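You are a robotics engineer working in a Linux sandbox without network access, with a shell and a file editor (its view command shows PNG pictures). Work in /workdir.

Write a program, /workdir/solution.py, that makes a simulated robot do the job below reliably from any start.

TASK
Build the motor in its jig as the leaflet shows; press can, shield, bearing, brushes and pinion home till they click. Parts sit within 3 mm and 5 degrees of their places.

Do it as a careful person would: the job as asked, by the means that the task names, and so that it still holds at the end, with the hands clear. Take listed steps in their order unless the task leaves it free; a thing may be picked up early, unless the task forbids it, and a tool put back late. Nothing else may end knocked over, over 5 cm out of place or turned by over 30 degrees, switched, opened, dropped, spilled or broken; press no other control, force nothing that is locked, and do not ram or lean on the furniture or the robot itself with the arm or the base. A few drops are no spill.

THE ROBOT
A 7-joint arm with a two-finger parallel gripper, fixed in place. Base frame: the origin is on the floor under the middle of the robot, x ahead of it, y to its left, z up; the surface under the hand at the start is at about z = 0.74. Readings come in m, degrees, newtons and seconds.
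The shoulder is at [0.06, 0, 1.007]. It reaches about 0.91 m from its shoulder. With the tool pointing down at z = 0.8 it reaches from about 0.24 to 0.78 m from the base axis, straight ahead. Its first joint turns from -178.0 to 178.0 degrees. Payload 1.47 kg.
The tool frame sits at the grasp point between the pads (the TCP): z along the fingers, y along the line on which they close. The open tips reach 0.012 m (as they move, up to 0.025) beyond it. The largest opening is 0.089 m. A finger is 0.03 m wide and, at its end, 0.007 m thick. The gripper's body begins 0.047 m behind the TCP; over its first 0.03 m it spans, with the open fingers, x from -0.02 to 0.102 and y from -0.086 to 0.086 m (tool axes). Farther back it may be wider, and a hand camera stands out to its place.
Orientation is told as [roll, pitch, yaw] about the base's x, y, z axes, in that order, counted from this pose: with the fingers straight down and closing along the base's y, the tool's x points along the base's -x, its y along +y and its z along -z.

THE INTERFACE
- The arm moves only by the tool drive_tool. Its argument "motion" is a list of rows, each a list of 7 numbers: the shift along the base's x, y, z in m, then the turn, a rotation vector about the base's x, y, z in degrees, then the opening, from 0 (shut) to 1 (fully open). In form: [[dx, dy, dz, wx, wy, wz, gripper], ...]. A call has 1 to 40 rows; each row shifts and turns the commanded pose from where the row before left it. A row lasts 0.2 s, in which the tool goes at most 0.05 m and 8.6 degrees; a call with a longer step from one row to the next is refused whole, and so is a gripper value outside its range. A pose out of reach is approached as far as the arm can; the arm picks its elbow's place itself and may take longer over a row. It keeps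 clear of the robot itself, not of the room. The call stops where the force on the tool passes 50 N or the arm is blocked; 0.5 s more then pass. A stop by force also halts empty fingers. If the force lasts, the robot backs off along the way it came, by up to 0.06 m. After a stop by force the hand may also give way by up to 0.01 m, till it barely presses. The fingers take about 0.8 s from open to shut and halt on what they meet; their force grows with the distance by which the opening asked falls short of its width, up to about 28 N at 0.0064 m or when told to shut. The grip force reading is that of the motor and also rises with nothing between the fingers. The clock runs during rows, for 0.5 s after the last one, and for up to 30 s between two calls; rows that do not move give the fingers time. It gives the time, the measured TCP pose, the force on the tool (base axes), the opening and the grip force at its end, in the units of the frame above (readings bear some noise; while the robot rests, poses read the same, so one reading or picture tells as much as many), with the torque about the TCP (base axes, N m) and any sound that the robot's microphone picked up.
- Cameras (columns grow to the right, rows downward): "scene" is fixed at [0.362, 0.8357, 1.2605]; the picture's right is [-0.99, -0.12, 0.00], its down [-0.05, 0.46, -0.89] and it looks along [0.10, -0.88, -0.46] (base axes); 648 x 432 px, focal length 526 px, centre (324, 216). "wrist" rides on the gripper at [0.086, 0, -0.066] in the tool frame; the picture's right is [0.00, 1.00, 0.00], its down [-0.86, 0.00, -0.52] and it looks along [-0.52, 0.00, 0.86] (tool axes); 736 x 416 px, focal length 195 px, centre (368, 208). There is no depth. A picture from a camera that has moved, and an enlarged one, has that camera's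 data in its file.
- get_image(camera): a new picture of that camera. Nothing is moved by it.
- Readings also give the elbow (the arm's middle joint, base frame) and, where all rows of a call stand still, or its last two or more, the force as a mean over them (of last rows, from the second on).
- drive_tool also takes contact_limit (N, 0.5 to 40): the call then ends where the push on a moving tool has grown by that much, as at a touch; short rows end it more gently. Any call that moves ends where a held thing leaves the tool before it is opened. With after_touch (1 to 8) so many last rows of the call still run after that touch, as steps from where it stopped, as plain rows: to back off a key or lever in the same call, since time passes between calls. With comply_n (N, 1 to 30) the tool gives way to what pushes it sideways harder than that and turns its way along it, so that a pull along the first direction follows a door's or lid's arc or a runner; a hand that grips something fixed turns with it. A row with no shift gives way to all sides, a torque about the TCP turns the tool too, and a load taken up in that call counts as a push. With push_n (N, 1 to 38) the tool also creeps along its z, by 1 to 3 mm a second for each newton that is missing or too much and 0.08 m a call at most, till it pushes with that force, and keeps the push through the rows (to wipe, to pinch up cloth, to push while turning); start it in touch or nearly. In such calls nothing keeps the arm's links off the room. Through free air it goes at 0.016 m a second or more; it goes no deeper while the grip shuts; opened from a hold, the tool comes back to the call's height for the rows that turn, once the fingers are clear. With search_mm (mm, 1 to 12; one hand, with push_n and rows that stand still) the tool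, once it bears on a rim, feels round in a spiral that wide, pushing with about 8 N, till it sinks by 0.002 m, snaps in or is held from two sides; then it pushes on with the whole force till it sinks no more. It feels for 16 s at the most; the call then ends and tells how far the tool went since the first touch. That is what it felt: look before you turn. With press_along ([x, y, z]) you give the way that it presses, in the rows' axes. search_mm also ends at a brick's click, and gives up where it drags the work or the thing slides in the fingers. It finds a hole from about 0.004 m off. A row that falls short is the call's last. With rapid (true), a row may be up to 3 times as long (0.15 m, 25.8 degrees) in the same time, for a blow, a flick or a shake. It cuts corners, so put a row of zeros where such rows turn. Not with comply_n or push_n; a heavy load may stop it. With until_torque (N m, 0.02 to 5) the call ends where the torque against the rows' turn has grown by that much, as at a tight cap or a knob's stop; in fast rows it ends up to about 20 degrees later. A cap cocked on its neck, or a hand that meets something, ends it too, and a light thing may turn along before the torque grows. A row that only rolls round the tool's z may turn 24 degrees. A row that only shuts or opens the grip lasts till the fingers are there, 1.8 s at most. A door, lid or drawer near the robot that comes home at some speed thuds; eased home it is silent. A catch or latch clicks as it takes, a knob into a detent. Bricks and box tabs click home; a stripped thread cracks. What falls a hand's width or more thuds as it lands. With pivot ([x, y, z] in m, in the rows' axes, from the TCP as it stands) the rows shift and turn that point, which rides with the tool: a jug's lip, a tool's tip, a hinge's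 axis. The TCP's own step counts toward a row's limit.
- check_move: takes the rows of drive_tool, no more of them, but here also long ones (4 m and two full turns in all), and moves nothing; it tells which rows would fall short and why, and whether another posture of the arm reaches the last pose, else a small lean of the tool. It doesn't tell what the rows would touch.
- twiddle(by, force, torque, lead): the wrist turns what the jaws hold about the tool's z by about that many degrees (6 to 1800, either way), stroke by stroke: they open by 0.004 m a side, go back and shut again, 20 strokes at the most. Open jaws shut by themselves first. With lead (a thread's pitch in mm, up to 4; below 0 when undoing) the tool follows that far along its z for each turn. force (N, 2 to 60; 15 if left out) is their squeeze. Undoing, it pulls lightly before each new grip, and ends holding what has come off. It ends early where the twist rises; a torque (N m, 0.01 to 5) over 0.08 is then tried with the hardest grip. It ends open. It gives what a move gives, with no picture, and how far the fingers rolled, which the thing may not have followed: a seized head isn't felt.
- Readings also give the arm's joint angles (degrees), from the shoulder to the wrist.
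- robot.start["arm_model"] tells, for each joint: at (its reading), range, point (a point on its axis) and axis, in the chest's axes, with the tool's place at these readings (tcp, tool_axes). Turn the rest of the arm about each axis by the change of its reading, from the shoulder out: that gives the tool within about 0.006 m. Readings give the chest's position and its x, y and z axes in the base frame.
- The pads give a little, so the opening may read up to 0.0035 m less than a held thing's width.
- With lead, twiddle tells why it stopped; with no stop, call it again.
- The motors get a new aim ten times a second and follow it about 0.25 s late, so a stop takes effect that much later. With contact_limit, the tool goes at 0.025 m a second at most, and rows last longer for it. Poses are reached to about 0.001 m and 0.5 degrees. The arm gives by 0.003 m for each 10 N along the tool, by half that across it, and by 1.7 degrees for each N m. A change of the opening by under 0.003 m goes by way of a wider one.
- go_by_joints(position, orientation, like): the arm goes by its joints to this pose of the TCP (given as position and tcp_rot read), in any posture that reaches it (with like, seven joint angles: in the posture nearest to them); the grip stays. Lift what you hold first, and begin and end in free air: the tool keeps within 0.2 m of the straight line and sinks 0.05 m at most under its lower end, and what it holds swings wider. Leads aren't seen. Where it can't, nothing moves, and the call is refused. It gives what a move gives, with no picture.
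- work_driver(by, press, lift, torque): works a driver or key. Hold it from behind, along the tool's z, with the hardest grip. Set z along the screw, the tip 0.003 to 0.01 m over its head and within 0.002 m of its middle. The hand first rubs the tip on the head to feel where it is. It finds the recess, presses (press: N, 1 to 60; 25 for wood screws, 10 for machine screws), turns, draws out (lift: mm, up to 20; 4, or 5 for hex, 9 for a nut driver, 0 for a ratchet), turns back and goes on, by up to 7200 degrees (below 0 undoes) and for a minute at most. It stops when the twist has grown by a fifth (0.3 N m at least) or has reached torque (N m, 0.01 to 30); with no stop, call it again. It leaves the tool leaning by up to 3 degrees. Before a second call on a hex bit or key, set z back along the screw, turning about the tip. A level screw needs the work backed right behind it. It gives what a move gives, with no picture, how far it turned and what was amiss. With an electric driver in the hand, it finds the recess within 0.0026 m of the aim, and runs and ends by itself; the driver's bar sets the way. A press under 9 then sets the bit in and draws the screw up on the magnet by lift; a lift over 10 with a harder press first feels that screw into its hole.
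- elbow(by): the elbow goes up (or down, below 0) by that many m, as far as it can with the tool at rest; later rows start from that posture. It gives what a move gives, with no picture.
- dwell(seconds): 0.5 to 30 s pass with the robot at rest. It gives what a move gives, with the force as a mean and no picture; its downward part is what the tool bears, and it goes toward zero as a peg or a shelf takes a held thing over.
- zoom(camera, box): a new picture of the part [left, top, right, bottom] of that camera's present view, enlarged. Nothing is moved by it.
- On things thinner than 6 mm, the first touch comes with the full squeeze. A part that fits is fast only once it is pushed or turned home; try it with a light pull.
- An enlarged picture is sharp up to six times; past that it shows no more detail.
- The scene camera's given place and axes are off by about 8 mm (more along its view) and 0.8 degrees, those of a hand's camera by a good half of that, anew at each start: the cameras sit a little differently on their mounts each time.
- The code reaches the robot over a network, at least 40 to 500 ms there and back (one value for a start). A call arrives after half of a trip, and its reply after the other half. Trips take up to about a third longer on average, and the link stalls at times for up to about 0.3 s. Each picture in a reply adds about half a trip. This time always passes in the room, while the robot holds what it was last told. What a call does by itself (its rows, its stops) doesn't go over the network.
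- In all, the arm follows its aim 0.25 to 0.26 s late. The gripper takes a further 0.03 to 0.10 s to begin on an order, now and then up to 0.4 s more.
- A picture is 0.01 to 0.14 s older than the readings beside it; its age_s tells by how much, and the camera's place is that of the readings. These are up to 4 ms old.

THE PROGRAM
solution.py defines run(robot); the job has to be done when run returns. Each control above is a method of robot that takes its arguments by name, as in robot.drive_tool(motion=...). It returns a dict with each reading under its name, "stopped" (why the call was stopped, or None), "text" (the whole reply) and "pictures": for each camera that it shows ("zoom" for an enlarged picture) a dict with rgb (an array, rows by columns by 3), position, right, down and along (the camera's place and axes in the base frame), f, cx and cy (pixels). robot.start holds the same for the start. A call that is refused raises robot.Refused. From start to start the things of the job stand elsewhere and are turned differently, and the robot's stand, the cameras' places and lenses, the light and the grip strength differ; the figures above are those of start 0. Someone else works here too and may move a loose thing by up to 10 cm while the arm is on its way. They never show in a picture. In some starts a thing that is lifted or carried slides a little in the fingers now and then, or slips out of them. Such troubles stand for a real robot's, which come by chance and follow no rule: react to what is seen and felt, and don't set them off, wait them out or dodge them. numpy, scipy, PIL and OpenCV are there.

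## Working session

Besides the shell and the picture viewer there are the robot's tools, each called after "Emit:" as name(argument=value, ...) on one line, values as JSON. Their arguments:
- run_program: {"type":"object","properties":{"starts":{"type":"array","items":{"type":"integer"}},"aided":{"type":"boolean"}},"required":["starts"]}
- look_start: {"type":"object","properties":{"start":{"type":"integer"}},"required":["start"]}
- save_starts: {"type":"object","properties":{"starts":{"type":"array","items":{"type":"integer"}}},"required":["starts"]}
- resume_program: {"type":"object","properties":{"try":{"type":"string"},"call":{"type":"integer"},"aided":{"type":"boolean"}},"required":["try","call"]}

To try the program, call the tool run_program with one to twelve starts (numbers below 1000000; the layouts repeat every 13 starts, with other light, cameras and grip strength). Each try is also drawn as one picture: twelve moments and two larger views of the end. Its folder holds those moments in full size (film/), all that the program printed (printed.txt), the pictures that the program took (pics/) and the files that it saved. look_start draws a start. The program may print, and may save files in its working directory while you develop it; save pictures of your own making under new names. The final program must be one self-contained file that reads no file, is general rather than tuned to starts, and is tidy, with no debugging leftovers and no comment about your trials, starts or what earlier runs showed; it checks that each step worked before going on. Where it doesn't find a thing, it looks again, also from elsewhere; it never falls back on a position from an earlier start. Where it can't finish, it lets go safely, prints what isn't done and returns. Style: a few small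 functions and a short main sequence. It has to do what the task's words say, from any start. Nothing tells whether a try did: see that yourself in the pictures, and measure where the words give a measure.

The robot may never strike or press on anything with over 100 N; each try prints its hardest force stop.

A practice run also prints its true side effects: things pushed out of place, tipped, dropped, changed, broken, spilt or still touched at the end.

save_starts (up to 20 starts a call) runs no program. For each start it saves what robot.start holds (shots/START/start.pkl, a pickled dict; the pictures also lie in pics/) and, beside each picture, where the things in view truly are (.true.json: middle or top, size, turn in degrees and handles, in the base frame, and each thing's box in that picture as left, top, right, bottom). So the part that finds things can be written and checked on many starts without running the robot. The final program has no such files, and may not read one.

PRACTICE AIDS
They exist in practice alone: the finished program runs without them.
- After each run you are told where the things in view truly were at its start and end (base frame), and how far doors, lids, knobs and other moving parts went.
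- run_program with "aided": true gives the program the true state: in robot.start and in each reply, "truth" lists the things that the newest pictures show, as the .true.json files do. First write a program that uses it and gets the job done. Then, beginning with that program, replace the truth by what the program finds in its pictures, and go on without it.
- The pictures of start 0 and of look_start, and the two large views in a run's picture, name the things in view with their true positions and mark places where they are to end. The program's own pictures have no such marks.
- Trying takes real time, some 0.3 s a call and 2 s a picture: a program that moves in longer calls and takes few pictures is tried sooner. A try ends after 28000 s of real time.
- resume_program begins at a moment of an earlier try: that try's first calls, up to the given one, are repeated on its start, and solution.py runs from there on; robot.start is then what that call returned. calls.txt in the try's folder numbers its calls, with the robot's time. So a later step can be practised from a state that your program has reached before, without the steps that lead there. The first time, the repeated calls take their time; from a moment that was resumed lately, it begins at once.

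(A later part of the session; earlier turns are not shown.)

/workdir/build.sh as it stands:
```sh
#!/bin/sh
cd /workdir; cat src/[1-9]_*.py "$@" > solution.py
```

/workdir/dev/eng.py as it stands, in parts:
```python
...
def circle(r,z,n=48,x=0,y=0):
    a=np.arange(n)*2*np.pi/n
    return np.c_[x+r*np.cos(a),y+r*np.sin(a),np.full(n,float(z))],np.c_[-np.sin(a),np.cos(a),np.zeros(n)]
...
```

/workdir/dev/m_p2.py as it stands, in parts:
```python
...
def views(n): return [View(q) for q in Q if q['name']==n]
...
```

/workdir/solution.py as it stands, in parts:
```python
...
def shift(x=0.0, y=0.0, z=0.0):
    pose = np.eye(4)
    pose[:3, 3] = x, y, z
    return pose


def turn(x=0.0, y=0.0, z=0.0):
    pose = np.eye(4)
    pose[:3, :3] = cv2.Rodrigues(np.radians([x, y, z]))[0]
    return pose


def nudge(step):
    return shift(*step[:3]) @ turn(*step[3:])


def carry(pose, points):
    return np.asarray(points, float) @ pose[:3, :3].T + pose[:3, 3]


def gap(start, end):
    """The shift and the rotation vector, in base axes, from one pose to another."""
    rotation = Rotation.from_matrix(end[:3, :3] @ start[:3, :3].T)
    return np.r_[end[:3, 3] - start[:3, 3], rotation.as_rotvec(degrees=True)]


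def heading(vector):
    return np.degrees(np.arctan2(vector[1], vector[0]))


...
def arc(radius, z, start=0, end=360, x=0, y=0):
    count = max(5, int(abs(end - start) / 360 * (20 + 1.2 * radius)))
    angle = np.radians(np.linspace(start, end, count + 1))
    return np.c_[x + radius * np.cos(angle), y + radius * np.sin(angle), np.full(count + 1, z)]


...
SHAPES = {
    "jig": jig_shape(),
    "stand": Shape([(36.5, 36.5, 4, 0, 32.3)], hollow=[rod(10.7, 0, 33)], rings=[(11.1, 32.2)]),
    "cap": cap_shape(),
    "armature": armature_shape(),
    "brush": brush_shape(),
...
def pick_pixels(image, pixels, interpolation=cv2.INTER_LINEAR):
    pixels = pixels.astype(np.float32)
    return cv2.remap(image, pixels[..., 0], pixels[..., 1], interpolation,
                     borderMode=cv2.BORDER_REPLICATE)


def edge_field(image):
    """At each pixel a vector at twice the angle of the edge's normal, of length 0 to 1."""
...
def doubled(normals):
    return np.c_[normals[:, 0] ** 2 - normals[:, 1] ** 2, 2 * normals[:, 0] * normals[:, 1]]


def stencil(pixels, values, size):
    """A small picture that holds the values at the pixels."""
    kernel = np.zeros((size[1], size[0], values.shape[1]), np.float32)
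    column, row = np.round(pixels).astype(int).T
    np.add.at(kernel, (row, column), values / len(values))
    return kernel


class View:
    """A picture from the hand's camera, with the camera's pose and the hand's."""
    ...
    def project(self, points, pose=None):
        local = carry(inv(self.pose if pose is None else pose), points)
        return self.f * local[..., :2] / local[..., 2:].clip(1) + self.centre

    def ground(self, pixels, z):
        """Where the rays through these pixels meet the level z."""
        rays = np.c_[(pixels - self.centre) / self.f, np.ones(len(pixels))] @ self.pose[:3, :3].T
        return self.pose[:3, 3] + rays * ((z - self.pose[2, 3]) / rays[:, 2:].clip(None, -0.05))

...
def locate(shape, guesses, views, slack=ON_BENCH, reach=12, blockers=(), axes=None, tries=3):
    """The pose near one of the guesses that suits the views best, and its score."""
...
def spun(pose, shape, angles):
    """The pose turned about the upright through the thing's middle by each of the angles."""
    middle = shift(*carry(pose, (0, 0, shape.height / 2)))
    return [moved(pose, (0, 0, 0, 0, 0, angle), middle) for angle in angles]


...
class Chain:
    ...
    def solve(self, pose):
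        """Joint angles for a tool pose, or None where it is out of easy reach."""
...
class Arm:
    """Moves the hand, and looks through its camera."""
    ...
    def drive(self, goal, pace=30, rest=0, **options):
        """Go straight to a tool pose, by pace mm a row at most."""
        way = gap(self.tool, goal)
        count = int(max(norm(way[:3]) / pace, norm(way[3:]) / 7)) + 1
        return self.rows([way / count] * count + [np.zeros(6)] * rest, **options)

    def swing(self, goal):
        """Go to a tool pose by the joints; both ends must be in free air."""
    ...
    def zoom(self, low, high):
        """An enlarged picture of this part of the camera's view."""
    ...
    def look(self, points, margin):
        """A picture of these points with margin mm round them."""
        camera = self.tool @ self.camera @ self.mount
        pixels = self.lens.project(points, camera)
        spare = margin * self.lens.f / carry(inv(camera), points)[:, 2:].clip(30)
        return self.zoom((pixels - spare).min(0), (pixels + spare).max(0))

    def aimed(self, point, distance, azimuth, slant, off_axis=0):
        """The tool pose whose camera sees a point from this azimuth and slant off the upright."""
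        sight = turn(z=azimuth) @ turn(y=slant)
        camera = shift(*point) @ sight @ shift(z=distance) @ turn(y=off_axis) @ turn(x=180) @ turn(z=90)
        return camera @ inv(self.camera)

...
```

```bash
cd /workdir; cat > src/4_survey.py <<'E'


# ---------------------------------------------------------------- survey

RED, COPPER, BRASS = (-12, 11), (13, 34), (34, 64)
LYING = {"armature": turn(y=90), "brush": turn(y=90)}


def tinted(rgb, hues):
    """Where the colours are strong and within this range of hues."""
    hsv = cv2.cvtColor(np.atleast_3d(rgb).astype(np.float32) / 255, cv2.COLOR_RGB2HSV)
    within = (hsv[..., 0] - hues[0]) % 360 < hues[1] - hues[0]
    return within & (hsv[..., 1] > 0.42) & (hsv[..., 2] > 0.13)


class Map:
    """The level z as a view shows it, on a square grid round the view's middle."""

    def __init__(self, view, z, cell=1.25, half=(300, 450)):
        middle = view.ground(view.size[None] / 2, z)[0]
        axes = [m + np.arange(-h, h, cell) for m, h in zip(middle, half)]
        self.points = np.dstack([*np.meshgrid(*axes), np.full((len(axes[1]), len(axes[0])), z)])
        self.pixels, self.cell = view.project(self.points), cell
        self.valid = ((self.pixels > 1) & (self.pixels < view.size - 2)).all(2)

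    def of(self, image):
        return pick_pixels(image.astype(np.float32), self.pixels)

    def peaks(self, response, count):
        """The points where a response is highest, at least 20 mm apart."""
        response, found = (response * self.valid).astype(np.float32), []
        for _ in range(count):
            column, row = cv2.minMaxLoc(response)[3]
            found.append(self.points[row, column])
            cv2.circle(response, (column, row), int(20 / self.cell), 0, -1)
        return found


def blobs(view, hues, z, join, least):
    """The middles of patches of a colour that cover at least so many square mm."""
    level = Map(view, z)
    mask = ((level.of(tinted(view.rgb, hues)) > 0.5) & level.valid).astype(np.uint8)
    joined = cv2.dilate(mask, np.ones((int(join / level.cell),) * 2, np.uint8))
    labels = cv2.connectedComponents(joined)[1] * mask
    areas = np.bincount(labels.ravel())[1:] * level.cell ** 2
    order = [k for k in np.argsort(-areas) if areas[k] >= least]
    return [level.points[labels == k + 1].mean(0) for k in order]


def ring_places(view, shape, bench, count):
    """Places on the bench where the view shows rings like those on top of the shape."""
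    top = [radius for radius, z in shape.rings if z > shape.height - 1.5]
    level = Map(view, bench + shape.height)
    field = edge_field(level.of(view.tone)) * level.valid[..., None]
    normals = arc(1, 0, 0, 3600)[:-1, :2] @ np.diag([1, 1])
    normals = np.c_[np.cos(np.arange(180) * np.pi / 90), np.sin(np.arange(180) * np.pi / 90)]
    half = int(max(top) / level.cell) + 2
    kernel = sum(stencil(half + normals * radius / level.cell, doubled(normals), (2 * half + 1,) * 2)
                 for radius in top)
    response = sum(cv2.filter2D(field[..., k], -1, kernel[..., k]) for k in (0, 1))
    return [shift(x, y, bench) for x, y, _ in level.peaks(response, count)]


def lying_at(name, x, y, floor):
    shape = SHAPES[name]
    thickness = max(block[0] for block in shape.hull)
    return shift(x, y, floor + thickness) @ turn(y=90) @ shift(z=-shape.height / 2)


def find_jig(view, bench):
    """The jig's pose, with its x axis away from the robot, and the score of that fit."""
    level = Map(view, bench + 27)
    radius = np.hypot(*np.mgrid[-32:33, -32:33]) * level.cell
    band = np.exp(-((radius - 33) / 4) ** 2).astype(np.float32)
    x, y, _ = level.peaks(cv2.filter2D(level.of(tinted(view.rgb, BRASS)), -1, band), 1)[0]
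    guesses = spun(shift(x, y, bench), SHAPES["jig"], heading((x, y)) + np.arange(-88, 90, 4))
    return locate(SHAPES["jig"], guesses, [view], (30, 30, 10, 0.5, 0.5, 30), reach=30)


def fit_mount(views, poses):
    """The camera's offset on its mount and the jig's pose that agree best with all views."""
    corners = np.vstack([carry(turn(z=angle), [(45, 55, 8), (32, 0, 28)]) for angle in (0, 90, 180, 270)])
    seen = [view.project(carry(pose, corners)) for view, pose in zip(views, poses)]

    def jig_pose(x):
        return shift(*x[6:9]) @ turn(z=x[9])

    def misses(x):
        pixels = [view.project(carry(jig_pose(x), corners), view.given @ nudge(x)[:4]) for view in views]
        return np.r_[np.ravel(np.subtract(pixels, seen)), x[:3] / 10, x[3:6]]

    start = np.r_[np.zeros(6), poses[0][:3, 3], heading(poses[0][:, 0])]
    best = least_squares(misses, start, loss="soft_l1")
    return nudge(best.x[:6]), jig_pose(best.x), np.median(np.abs(best.fun))
E
sed -i 's/view.given @ nudge(x)\[:4\]/view.given @ nudge(x[:6])/; /normals = arc(1, 0, 0, 3600)/d' src/4_survey.py
cat > dev/tail_survey.py <<'E'

import pickle
def run(robot):
    arm=Arm(robot); out=[]
    def keep(v,name): out.append(dict(name=name,rgb=v.rgb,f=v.f,cx=v.centre[0]+.5,cy=v.centre[1]+.5,position=v.given[:3,3]/1000,right=v.given[:3,0],down=v.given[:3,1],along=v.given[:3,2],tool=v.tool,width=v.width,mount=arm.mount))
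    def over(x,y):
        for slant in range(0,-50,-8):
            g=arm.aimed((x,y,740),380,0,slant,17)
            if arm.chain.solve(g) is not None: break
        arm.swing(g); arm.drive(g,rest=2)
        v=arm.zoom(np.array([138,20]),np.array([598,280])); return v
    v=over(560,200); keep(v,'first')
    jig,sc=find_jig(v,740); V=[];P=[]
    c=carry(jig,(0,0,20)); h=heading(c)
    for a,slant,side in ((-135,31,0),(-70,52,0),(0,20,100),(0,20,-100),(70,8,0),(135,42,0)):
        g=arm.aimed(c+turn(z=h)[:3,1]*side,205,h+a,slant,6)
        if arm.chain.solve(g) is None: print('skip',a); continue
        arm.swing(g); arm.drive(g,rest=2)
        v=arm.look([c],70); keep(v,'jig')
        p,s=locate(SHAPES['jig'],[jig],[v],(30,30,30,3,3,5),reach=20,tries=1); V.append(v);P.append(p)
    arm.mount,jig,miss=fit_mount(V,P)
    print(round(sc,2),round(s,2),gap(np.eye(4),arm.mount).round(2),gap(np.eye(4),jig).round(2),round(miss,2))
    for dx,dy in ((-130,-170),(130,-170),(130,170),(-130,170)):
        keep(over(jig[0,3]+dx,jig[1,3]+dy),'survey')
    pickle.dump(out,open('pics.pkl','wb'))
E
./build.sh dev/tail_survey.py
cat > dev/common.py <<'E'
import pickle,glob,numpy as np,sys,time
src=''.join(open(f).read() for f in sorted(glob.glob('/workdir/src/[1-9]_*.py')))
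exec(compile(src,'/workdir/solution.py','exec'))
from PIL import Image
np.set_printoptions(suppress=True,precision=2,linewidth=200)
def mkview(q,mount=None): return View(q,q.get('mount',np.eye(4)) if mount is None else mount,q['tool'],q['width'])
E
cat > dev/t1.py <<'E'
exec(open('/workdir/dev/common.py').read())
for s in (0,1,2,3,4,5,6,7,8,9,11,12):
    Q=pickle.load(open(f'/workdir/runs/007_start{s}/pics.pkl','rb'));t=time.time()
    p,sc=find_jig(mkview(Q[1]),740);print(s,gap(np.eye(4),p),round(sc,2),round(time.time()-t,1))
E
python3 dev/t1.py
```

```text
0 [539.08 104.32 750.49  -0.19  -0.01  -0.42] 0.73 0.5
1 [544.93 153.95 743.05   0.16   0.     0.59] 0.79 0.5
2 [588.53 152.93 740.24  -0.24   0.01   0.11] 0.75 0.5
3 [587.91 150.46 741.87   0.1    0.16  -0.08] 0.79 0.5
4 [537.57 101.35 729.49  -0.18  -0.16   0.11] 0.76 0.5
5 [587.04 155.2  742.41  -0.25   0.11   0.08] 0.62 0.5
6 [538.51 305.58 735.18   0.15   0.06   0.31] 0.77 0.5
7 [585.38 200.08 724.01  -0.01   0.19  -0.14] 0.78 0.5
8 [541.04 206.09 735.71  -0.05  -0.12   0.03] 0.78 0.5
9 [638.15 199.82 735.5    0.27   0.05  -0.07] 0.79 0.5
11 [531.2  301.6  736.92   0.04  -0.04  -0.17] 0.78 0.5
12 [543.67 202.72 739.52  -0.11  -0.13   0.35] 0.74 0.5
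```

```bash
cd /workdir && ls && cat build.sh && wc -l src/*.py dev/*.py
```

```text
build.sh
dev
exp.py
lib0.py
lib1.py
pics
runs
shots
solution.py
src
start0
#!/bin/sh
cd /workdir; cat src/[1-9]_*.py "$@" > solution.py
  231 src/1_geom.py
  193 src/2_vision.py
  130 src/3_arm.py
   93 src/4_survey.py
    6 dev/common.py
   90 dev/eng.py
   30 dev/kin.py
   19 dev/m_jig.py
   26 dev/m_jig2.py
   50 dev/m_p2.py
   48 dev/m_p3.py
   12 dev/m_parts.py
    4 dev/t1.py
   15 dev/t_hand.py
   25 dev/tail_survey.py
   26 dev/tri0.py
  998 total
```

```bash
cd /workdir && cat src/1_geom.py src/2_vision.py
```

```text
"""Builds the DC motor in its jig, in the order of the leaflet.

Lengths are in mm, angles in degrees, poses are 4 x 4 matrices. Parts are found by
fitting the edges of their models to pictures from the hand's camera.
"""
import itertools

import cv2
import numpy as np
from numpy.linalg import inv, norm
from scipy.optimize import least_squares
from scipy.spatial.transform import Rotation


class Trouble(Exception):
    """A step did not work."""


# ---------------------------------------------------------------- poses

DOWN = np.diag([-1.0, 1.0, -1.0, 1.0])


def shift(x=0.0, y=0.0, z=0.0):
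    pose = np.eye(4)
    pose[:3, 3] = x, y, z
    return pose


def turn(x=0.0, y=0.0, z=0.0):
    pose = np.eye(4)
    pose[:3, :3] = cv2.Rodrigues(np.radians([x, y, z]))[0]
    return pose


def nudge(step):
    return shift(*step[:3]) @ turn(*step[3:])


def carry(pose, points):
    return np.asarray(points, float) @ pose[:3, :3].T + pose[:3, 3]


def gap(start, end):
    """The shift and the rotation vector, in base axes, from one pose to another."""
    rotation = Rotation.from_matrix(end[:3, :3] @ start[:3, :3].T)
    return np.r_[end[:3, 3] - start[:3, 3], rotation.as_rotvec(degrees=True)]


def heading(vector):
    return np.degrees(np.arctan2(vector[1], vector[0]))


def lean(pose):
    return np.degrees(np.arccos(np.clip(pose[2, 2], -1, 1)))


# ---------------------------------------------------------------- models

def arc(radius, z, start=0, end=360, x=0, y=0):
    count = max(5, int(abs(end - start) / 360 * (20 + 1.2 * radius)))
    angle = np.radians(np.linspace(start, end, count + 1))
    return np.c_[x + radius * np.cos(angle), y + radius * np.sin(angle), np.full(count + 1, z)]


def line(a, b):
    count = 3 + int(norm(np.subtract(b, a)) / 4)
    return a + np.linspace(0.06, 0.94, count + 1)[:, None] * np.subtract(b, a)


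def frame(*corners):
    return [line(a, b) for a, b in zip(corners, corners[1:] + corners[:1])]


def square(half, z):
    return frame((half, half, z), (-half, half, z), (-half, -half, z), (half, -half, z))


def window(x, z, half_x, half_z, y):
    return frame((x - half_x, y, z - half_z), (x + half_x, y, z - half_z),
                 (x + half_x, y, z + half_z), (x - half_x, y, z + half_z))


def around(count, edges, first=0):
    return [carry(turn(z=first + 360 * k / count), edge) for k in range(count) for edge in edges]


def block_distance(points, half_x, half_y, corner, low, high):
    """Signed distance from an upright block with rounded corners."""
    x = np.abs(points[..., 0]) - half_x + corner
    y = np.abs(points[..., 1]) - half_y + corner
    side = np.hypot(x.clip(0), y.clip(0)) + np.maximum(x, y).clip(None, 0) - corner
    end = np.maximum(low - points[..., 2], points[..., 2] - high)
    return np.hypot(side.clip(0), end.clip(0)) + np.maximum(side, end).clip(None, 0)


def rod(radius, low, high):
    return radius, radius, radius, low, high


class Shape:
    """A thing's visible edges and its bulk, about its own z axis.

    rings: (radius, z) of round edges; rods: (radius, low, high) of round walls;
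    hull: blocks that enclose it; hollow: blocks cut out of the hull.
    """

    def __init__(self, hull, hollow=(), rings=(), rods=(), edges=()):
        self.hull, self.hollow, self.rings, self.rods = hull, hollow, rings, rods
        self.edges = [arc(*ring) for ring in rings] + list(edges)
        self.height = max(block[4] for block in hull)
        self.radius = max(np.hypot(x - c, y - c) + c for x, y, c, _, _ in hull)

    def distance(self, points):
        return np.min([block_distance(points, *block) for block in self.hull], axis=0)

    def contains(self, points):
        inside = self.distance(points) < -0.25
        for block in self.hollow:
            inside &= block_distance(points, *block) > 0.25
        return inside

    def outline(self, eye):
        """Points on the edges that may show from eye, and the edges' directions."""
        edges = list(self.edges)
        for radius, low, high in self.rods:
            spread = np.degrees(np.arccos(min(1, radius / norm(eye[:2]))))
            wall = line((radius, 0, low), (radius, 0, high))
            edges += [carry(turn(z=heading(eye) + side * spread), wall) for side in (1, -1)]
        ways = np.vstack([np.diff(edge, axis=0) for edge in edges])
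        return np.vstack([edge[:-1] for edge in edges]), ways / norm(ways, axis=1)[:, None]


def jig_shape():
    guide = [line((r, -16, z), (r, 16, z)) for r, z in ((28.5, 20.2), (30.2, 28), (35, 28))]
    guide += [line((30.2, y, 28), (35, y, 28)) for y in (-16, 16)]
    screw = [arc(4.4, 10.5, x=39, y=y) for y in (-53, 53)]
    plate = frame((46.9, 61, 7.7), (-46.9, 61, 7.7), (-46.9, -61, 7.7), (46.9, -61, 7.7))
    return Shape([(47, 61, 0, 0, 8), (35, 35, 0, 0, 20), (35, 16, 0, 0, 28), (16, 35, 0, 0, 28)],
                 hollow=[(28.5, 28.5, 0, 20, 29), (30.2, 30.2, 0, 26, 29)],
                 edges=around(4, guide) + around(2, screw) + plate + square(35.1, 20.2))


def cap_shape():
    side = [line((27.8, -20, 33.6), (27.8, 20, 33.6)), arc(8, 33.6, 0, 90, 19.8, 19.8)]
    slot = window(0, 22.1, 4, 4, 27.9) + window(0, 22.1, 4.8, 4.8, 28)
    return Shape([(28, 28, 8, 0, 33.8), rod(25.2, 0, 38.6), rod(24, 0, 40)],
                 hollow=[rod(21.6, 33.9, 41), rod(10.7, 12, 41), rod(11.6, 33, 41)],
                 rings=[(25.2, 33.7), (25.2, 38.6), (23.9, 39.9), (21.7, 39.7), (21.5, 33.9),
                        (11.85, 33.9), (10.65, 32.6)],
                 edges=around(4, side) + around(2, slot, 90))


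def armature_shape():
    return Shape([rod(4, 0, 116), rod(10, 12.5, 31), rod(12, 33, 89), rod(16, 37, 86.5),
                  rod(18.6, 42, 83.5), rod(3, 116, 130)],
                 rings=[(3.2, 0), (4, 10), (10, 12.7), (10, 30.1), (18.5, 42.1), (18.5, 83.4),
                        (4, 89.9), (4, 115.5), (2.2, 130)],
                 rods=[(4, 1, 10), (10, 13, 30), (18.6, 42, 83), (4, 91, 115), (3, 117, 129)])


def brush_shape():
    edges = square(6.6, 0) + square(6.6, 18) + square(3.5, 18) + square(3.5, 24.1)
    edges += square(3.2, 31) + around(4, [line((7.1, 7.1, 1), (7.1, 7.1, 17)),
                                         line((3.45, 3.45, 18), (3.35, 3.35, 30.5))])
    return Shape([(7.5, 7.5, 1.4, 1, 17), (6.8, 6.8, 1, 0, 18), (3.5, 3.5, 0, 0, 31)], edges=edges)


def can_shape():
    magnet = [arc(25.3, 52.1, -70, 70), arc(19.6, 49.4, -70, 70)]
    for angle in (-70, 70):
        ends = [line((25.3, 0, 52.1), (22.3, 0, 52.1)), line((22.3, 0, 52.1), (19.6, 0, 49.4)),
                line((19.6, 0, 49.4), (19.6, 0, 25))]
        magnet += around(1, ends, angle)
    return Shape([rod(28.4, 0, 60)],
                 hollow=[rod(26.1, 51, 61), rod(19.6, -1, 61), (8, 26, 0, -1, 61)],
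                 rings=[(28.3, 60), (26.15, 60), (28.4, 0)], rods=[(28.4, 1, 59)],
                 edges=around(2, magnet))


def shield_shape():
    rib = [line((16.2, y, 17.2), (24.4, y, 13.4)) for y in (-1.5, 1.5)]
    return Shape([rod(25.5, 0, 6), rod(28.4, 5.2, 12.2), rod(27.8, 6, 13), rod(15.8, 6, 19)],
                 hollow=[rod(7.8, -1, 20), rod(11.2, 13, 20), rod(12, 18.2, 20)],
                 rings=[(28.5, 5.2), (28.5, 12.1), (27.7, 12.9), (15.9, 12.9), (15.3, 19),
                        (12.05, 19), (11.2, 18), (7.8, 13)],
                 rods=[(28.5, 5.5, 12)], edges=around(4, rib, 45))


def pinion_shape():
    tooth = [line((6.9, side * 1.1, 15.2), (9.3, side * 0.3, 15)) for side in (1, -1)]
    return Shape([rod(9.4, 0, 15), rod(6.4, 0, 16)], hollow=[rod(3.1, -1, 17), rod(3.9, 15.2, 17)],
                 rings=[(6.42, 16), (3.9, 16), (3.13, 15.1)], edges=around(12, tooth))


SHAPES = {
    "jig": jig_shape(),
    "stand": Shape([(36.5, 36.5, 4, 0, 32.3)], hollow=[rod(10.7, 0, 33)], rings=[(11.1, 32.2)]),
    "cap": cap_shape(),
    "armature": armature_shape(),
    "brush": brush_shape(),
    "can": can_shape(),
    "spacer": Shape([rod(7, 0, 9.5)], hollow=[rod(4.2, -1, 10), rod(4.8, 8.8, 10)],
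                    rings=[(6.97, 9.1), (6.6, 9.5), (4.85, 9.5), (4.18, 8.7), (6.9, 0.2)],
                    rods=[(7, 0.5, 9)]),
    "shield": shield_shape(),
    "bearing": Shape([rod(11, 0, 11)], hollow=[rod(4.15, -1, 12)],
                     rings=[(10.75, 10.95), (9.52, 11), (5.95, 11), (4.3, 10.9), (10.9, 0.2)],
                     rods=[(11, 0.5, 10.5)]),
    "pinion": pinion_shape(),
}


def fingertip(width):
    """How far the tips reach beyond the TCP at this opening."""
    return np.sqrt(55 ** 2 - (width / 2 - 9) ** 2) - 29.6


def hand_boxes(width):
    """The hand as boxes (low corner, high corner) in the tool frame, the fingers first."""
    tip, half = fingertip(width), width / 2
    finger = [((-15, half, tip - 38), (15, half + 7, tip)),
              ((-8, half + 7, tip - 38), (8, half + 13, tip - 6)),
              ((-14, half, tip - 56), (14, half + 28, tip - 38)),
              ((-14, half, -105), (14, min(half + 56, 87), tip - 56))]
    boxes = np.array(finger, float)
    mirrored = np.sort(boxes * (1, -1, 1), axis=1)
    body = [((-25, -50, -95), (25, 50, -54)), ((-38, -50, -160), (38, 50, -95)),
            ((-40, -40, -290), (40, 40, -160)), ((-57, -17, -135), (-25, 17, -74)),
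            ((76, -20, -100), (110, 20, -50)), ((38, -8, -135), (80, 8, -88))]
    return np.vstack([boxes, mirrored, body])


# ---------------------------------------------------------------- vision

ON_BENCH = (30, 30, 0.1, 0.15, 0.15, 30)
ANYHOW = (30, 30, 30, 10, 10, 10)
RAY = np.cumsum(np.linspace(0.6, 3.6, 56))


def pick_pixels(image, pixels, interpolation=cv2.INTER_LINEAR):
    pixels = pixels.astype(np.float32)
    return cv2.remap(image, pixels[..., 0], pixels[..., 1], interpolation,
                     borderMode=cv2.BORDER_REPLICATE)


def edge_field(image):
    """At each pixel a vector at twice the angle of the edge's normal, of length 0 to 1."""
    dx, dy = (cv2.Sobel(image, cv2.CV_32F, *order, scale=0.125) for order in ((1, 0), (0, 1)))
    field = np.dstack([(dx * dx - dy * dy).sum(2), 2 * (dx * dy).sum(2)])
    field = cv2.GaussianBlur(field, (0, 0), 0.7)
    size = np.sqrt(norm(field, axis=2, keepdims=True)) + 1e-3
    return field / (size * (size + 2 + 2 * np.median(size)))


def doubled(normals):
    return np.c_[normals[:, 0] ** 2 - normals[:, 1] ** 2, 2 * normals[:, 0] * normals[:, 1]]


def stencil(pixels, values, size):
    """A small picture that holds the values at the pixels."""
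    kernel = np.zeros((size[1], size[0], values.shape[1]), np.float32)
    column, row = np.round(pixels).astype(int).T
    np.add.at(kernel, (row, column), values / len(values))
    return kernel


class View:
    """A picture from the hand's camera, with the camera's pose and the hand's."""

    def __init__(self, picture, mount, tool, width):
        self.rgb, self.f = picture["rgb"], picture["f"]
        self.centre = np.array([picture["cx"], picture["cy"]]) - 0.5
        self.size = np.array(self.rgb.shape[1::-1])
        self.given = shift(*1000 * np.array(picture["position"]))
        axes = np.array([picture["right"], picture["down"], picture["along"]]).T
        self.given[:3, :3] = Rotation.from_matrix(axes).as_matrix()
        self.pose, self.tool, self.width = self.given @ mount, tool, width
        self.tone = 16 * np.sqrt(self.rgb.astype(np.float32) + 4)
        self.smooth = cv2.GaussianBlur(self.tone, (0, 0), 0.8)
        self.field = edge_field(self.smooth)

    def project(self, points, pose=None):
        local = carry(inv(self.pose if pose is None else pose), points)
        return self.f * local[..., :2] / local[..., 2:].clip(1) + self.centre

    def ground(self, pixels, z):
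        """Where the rays through these pixels meet the level z."""
        rays = np.c_[(pixels - self.centre) / self.f, np.ones(len(pixels))] @ self.pose[:3, :3].T
        return self.pose[:3, 3] + rays * ((z - self.pose[2, 3]) / rays[:, 2:].clip(None, -0.05))

    def clear_of_fingers(self, points):
        eye, local = carry(inv(self.tool), self.pose[:3, 3]), carry(inv(self.tool), points)
        boxes = hand_boxes(self.width)[:8, :, None] + np.array([-0.6, 0.6])[:, None, None]
        cuts = (boxes - eye) / (local - eye + 1e-9)
        enter, leave = cuts.min(1).max(2), cuts.max(1).min(2)
        return ~((enter < leave) & (enter < 1) & (leave > 0)).any(0)

    def shows(self, points, blockers=()):
        """Which points are in the picture and hidden by no finger and no (shape, pose)."""
        pixels = self.project(points)
        seen = ((pixels > 4) & (pixels < self.size - 5)).all(1) & self.clear_of_fingers(points)
        ways = self.pose[:3, 3] - points
        ways /= norm(ways, axis=1)[:, None]
        for shape, pose in blockers:
            rays = points[seen, None] + RAY[:, None] * ways[seen, None]
            seen[seen] = ~shape.contains(carry(inv(pose), rays)).any(1)
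        return seen

    def edges(self, shape, pose, blockers=()):
        """The shape's visible edge points, in its own frame, and their normals in the picture."""
        points, ways = shape.outline(carry(inv(pose), self.pose[:3, 3]))
        along = self.project(carry(pose, points + ways)) - self.project(carry(pose, points))
        normals = along[:, ::-1] * (-1, 1) / (norm(along, axis=1)[:, None] + 1e-9)
        seen = self.shows(carry(pose, points), [(shape, pose), *blockers])
        return points[seen], normals[seen]

    def support(self, shape, pose, blockers=()):
        """How well the picture bears out each visible edge point, from -1 to 1."""
        points, normals = self.edges(shape, pose, blockers)
        if len(points) == 0:
            return np.zeros(0)
        found = pick_pixels(self.field, self.project(carry(pose, points))[None])[0]
        return (found * doubled(normals)).sum(1)

    def nearest_edges(self, pixels, normals, reach):
        """The distance along each normal to the likeliest edge, and its weight."""
        steps = np.arange(-reach - 1.5, reach + 1.6, 0.5)
        track = pixels[:, None] + steps[:, None] * normals[:, None]
        along = 1.5 * normals[:, None, ::-1] * (-1, 1)
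        profile = sum(pick_pixels(self.smooth, track + k * along, cv2.INTER_CUBIC) for k in (-1, 0, 1))
        slope = norm(profile[:, 2:] - profile[:, :-2], axis=2) / 3
        before, peak, after, steps = slope[:, :-2], slope[:, 1:-1], slope[:, 2:], steps[2:-2]
        weight = (peak >= before) * (peak > after) * (peak > 2) * peak / (peak + 8)
        best = np.arange(len(pixels)), (weight * np.exp(-(steps / reach) ** 2)).argmax(1)
        bend = np.minimum(before - 2 * peak + after, -1e-6)[best]
        return steps[best[1]] + ((before - after)[best] / bend / 4).clip(-0.5, 0.5), weight[best]

    def colours(self, points):
        return pick_pixels(self.rgb, self.project(points)[None])[0].astype(float)


def moved(pose, step, axes):
    return axes @ nudge(step) @ inv(axes) @ pose


def flow(view, points, pose, axes):
    """How the points' pixels change with each of the six steps of a pose in these axes."""
    base = view.project(carry(pose, points))
    return base, np.stack([(view.project(carry(moved(pose, step, axes), points)) - base) * 100
                           for step in np.eye(6) / 100], axis=-1)


def refine(shape, pose, views, axes, slack, blockers=(), reaches=(6, 4, 3, 2, 1.5)):
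    """Pull a pose onto the edges in the views; slack is its leeway along and about the axes."""
    step, stiffness = np.zeros(6), np.diag(np.array(slack, float) ** -2)
    seen = [view.edges(shape, pose, blockers) for view in views]
    for reach in reaches:
        rows = []
        for view, (points, normals) in zip(views, seen):
            if len(points) > 10:
                pixels, change = flow(view, points, moved(pose, step, axes), axes)
                miss, weight = view.nearest_edges(pixels, normals, reach)
                rows.append(np.c_[np.einsum("ni,nij->nj", normals, change), miss,
                                  weight * 100 / len(points)])
        if not rows:
            break
        rows, more = np.vstack(rows), np.zeros(6)
        slopes, miss = rows[:, :6], rows[:, 6]
        for _ in range(5):
            weight = rows[:, 7] / (1 + ((miss - slopes @ more) / max(0.6, reach / 3)) ** 2)
            more = np.linalg.solve(slopes.T @ (slopes * weight[:, None]) + stiffness,
                                   slopes.T @ (weight * miss) - stiffness @ step)
        step += more
    return moved(pose, step, axes)


def score(shape, pose, views, blockers=()):
    support = np.concatenate([view.support(shape, pose, blockers) for view in views])
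    return support.sum() / max(len(support), 40)


def slide(shape, guesses, view, axes, slack, reach, blockers=()):
    """Shift each guess by up to reach mm to where its edges suit best; the best come first."""
    pixel = view.f / norm(guesses[0][:3, 3] - view.pose[:3, 3])
    scale = min(1.0, 50 / (pixel * max(shape.radius, shape.height / 2)))
    span = int(reach * pixel * scale) + 1
    small = cv2.resize(view.smooth, None, fx=scale, fy=scale, interpolation=cv2.INTER_AREA)
    border = span + 2
    field = cv2.copyMakeBorder(cv2.GaussianBlur(edge_field(small), (0, 0), 0.7),
                               *[border] * 4, cv2.BORDER_CONSTANT)
    ranked = []
    for pose in guesses:
        points, normals = view.edges(shape, pose, blockers)
        if len(points) < 15:
            continue
        pixels, change = flow(view, points, pose, axes)
        pixels = (pixels + 0.5) * scale - 0.5 + border
        low, high = pixels.min(0).astype(int), pixels.max(0).astype(int) + 2
        patch = field[low[1] - span:high[1] + span, low[0] - span:high[0] + span]
        fit = cv2.matchTemplate(patch, stencil(pixels - low, doubled(normals), high - low), cv2.TM_CCORR)
        _, best, _, where = cv2.minMaxLoc(fit)
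        leeway = np.array(slack[:3], float)
        step = leeway * (np.linalg.pinv(change.mean(0)[:, :3] * leeway) @ (np.array(where) - span))
        ranked.append((best, shift(*axes[:3, :3] @ step / scale) @ pose))
    return [pose for _, pose in sorted(ranked, key=lambda entry: -entry[0])]


def locate(shape, guesses, views, slack=ON_BENCH, reach=12, blockers=(), axes=None, tries=3):
    """The pose near one of the guesses that suits the views best, and its score."""
    if axes is None:
        axes = shift(*carry(guesses[0], (0, 0, shape.height / 2)))
    best = guesses[0], 0.0
    for start in slide(shape, guesses, views[0], axes, slack, reach, blockers)[:tries]:
        pose = refine(shape, start, views, axes, slack, blockers, (8, 6, 4))
        pose = refine(shape, pose, views, axes, slack, blockers, (4, 3, 2, 1.5))
        best = max(best, (pose, score(shape, pose, views, blockers)), key=lambda entry: entry[1])
    return best


def spun(pose, shape, angles):
    """The pose turned about the upright through the thing's middle by each of the angles."""
    middle = shift(*carry(pose, (0, 0, shape.height / 2)))
    return [moved(pose, (0, 0, 0, 0, 0, angle), middle) for angle in angles]
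```

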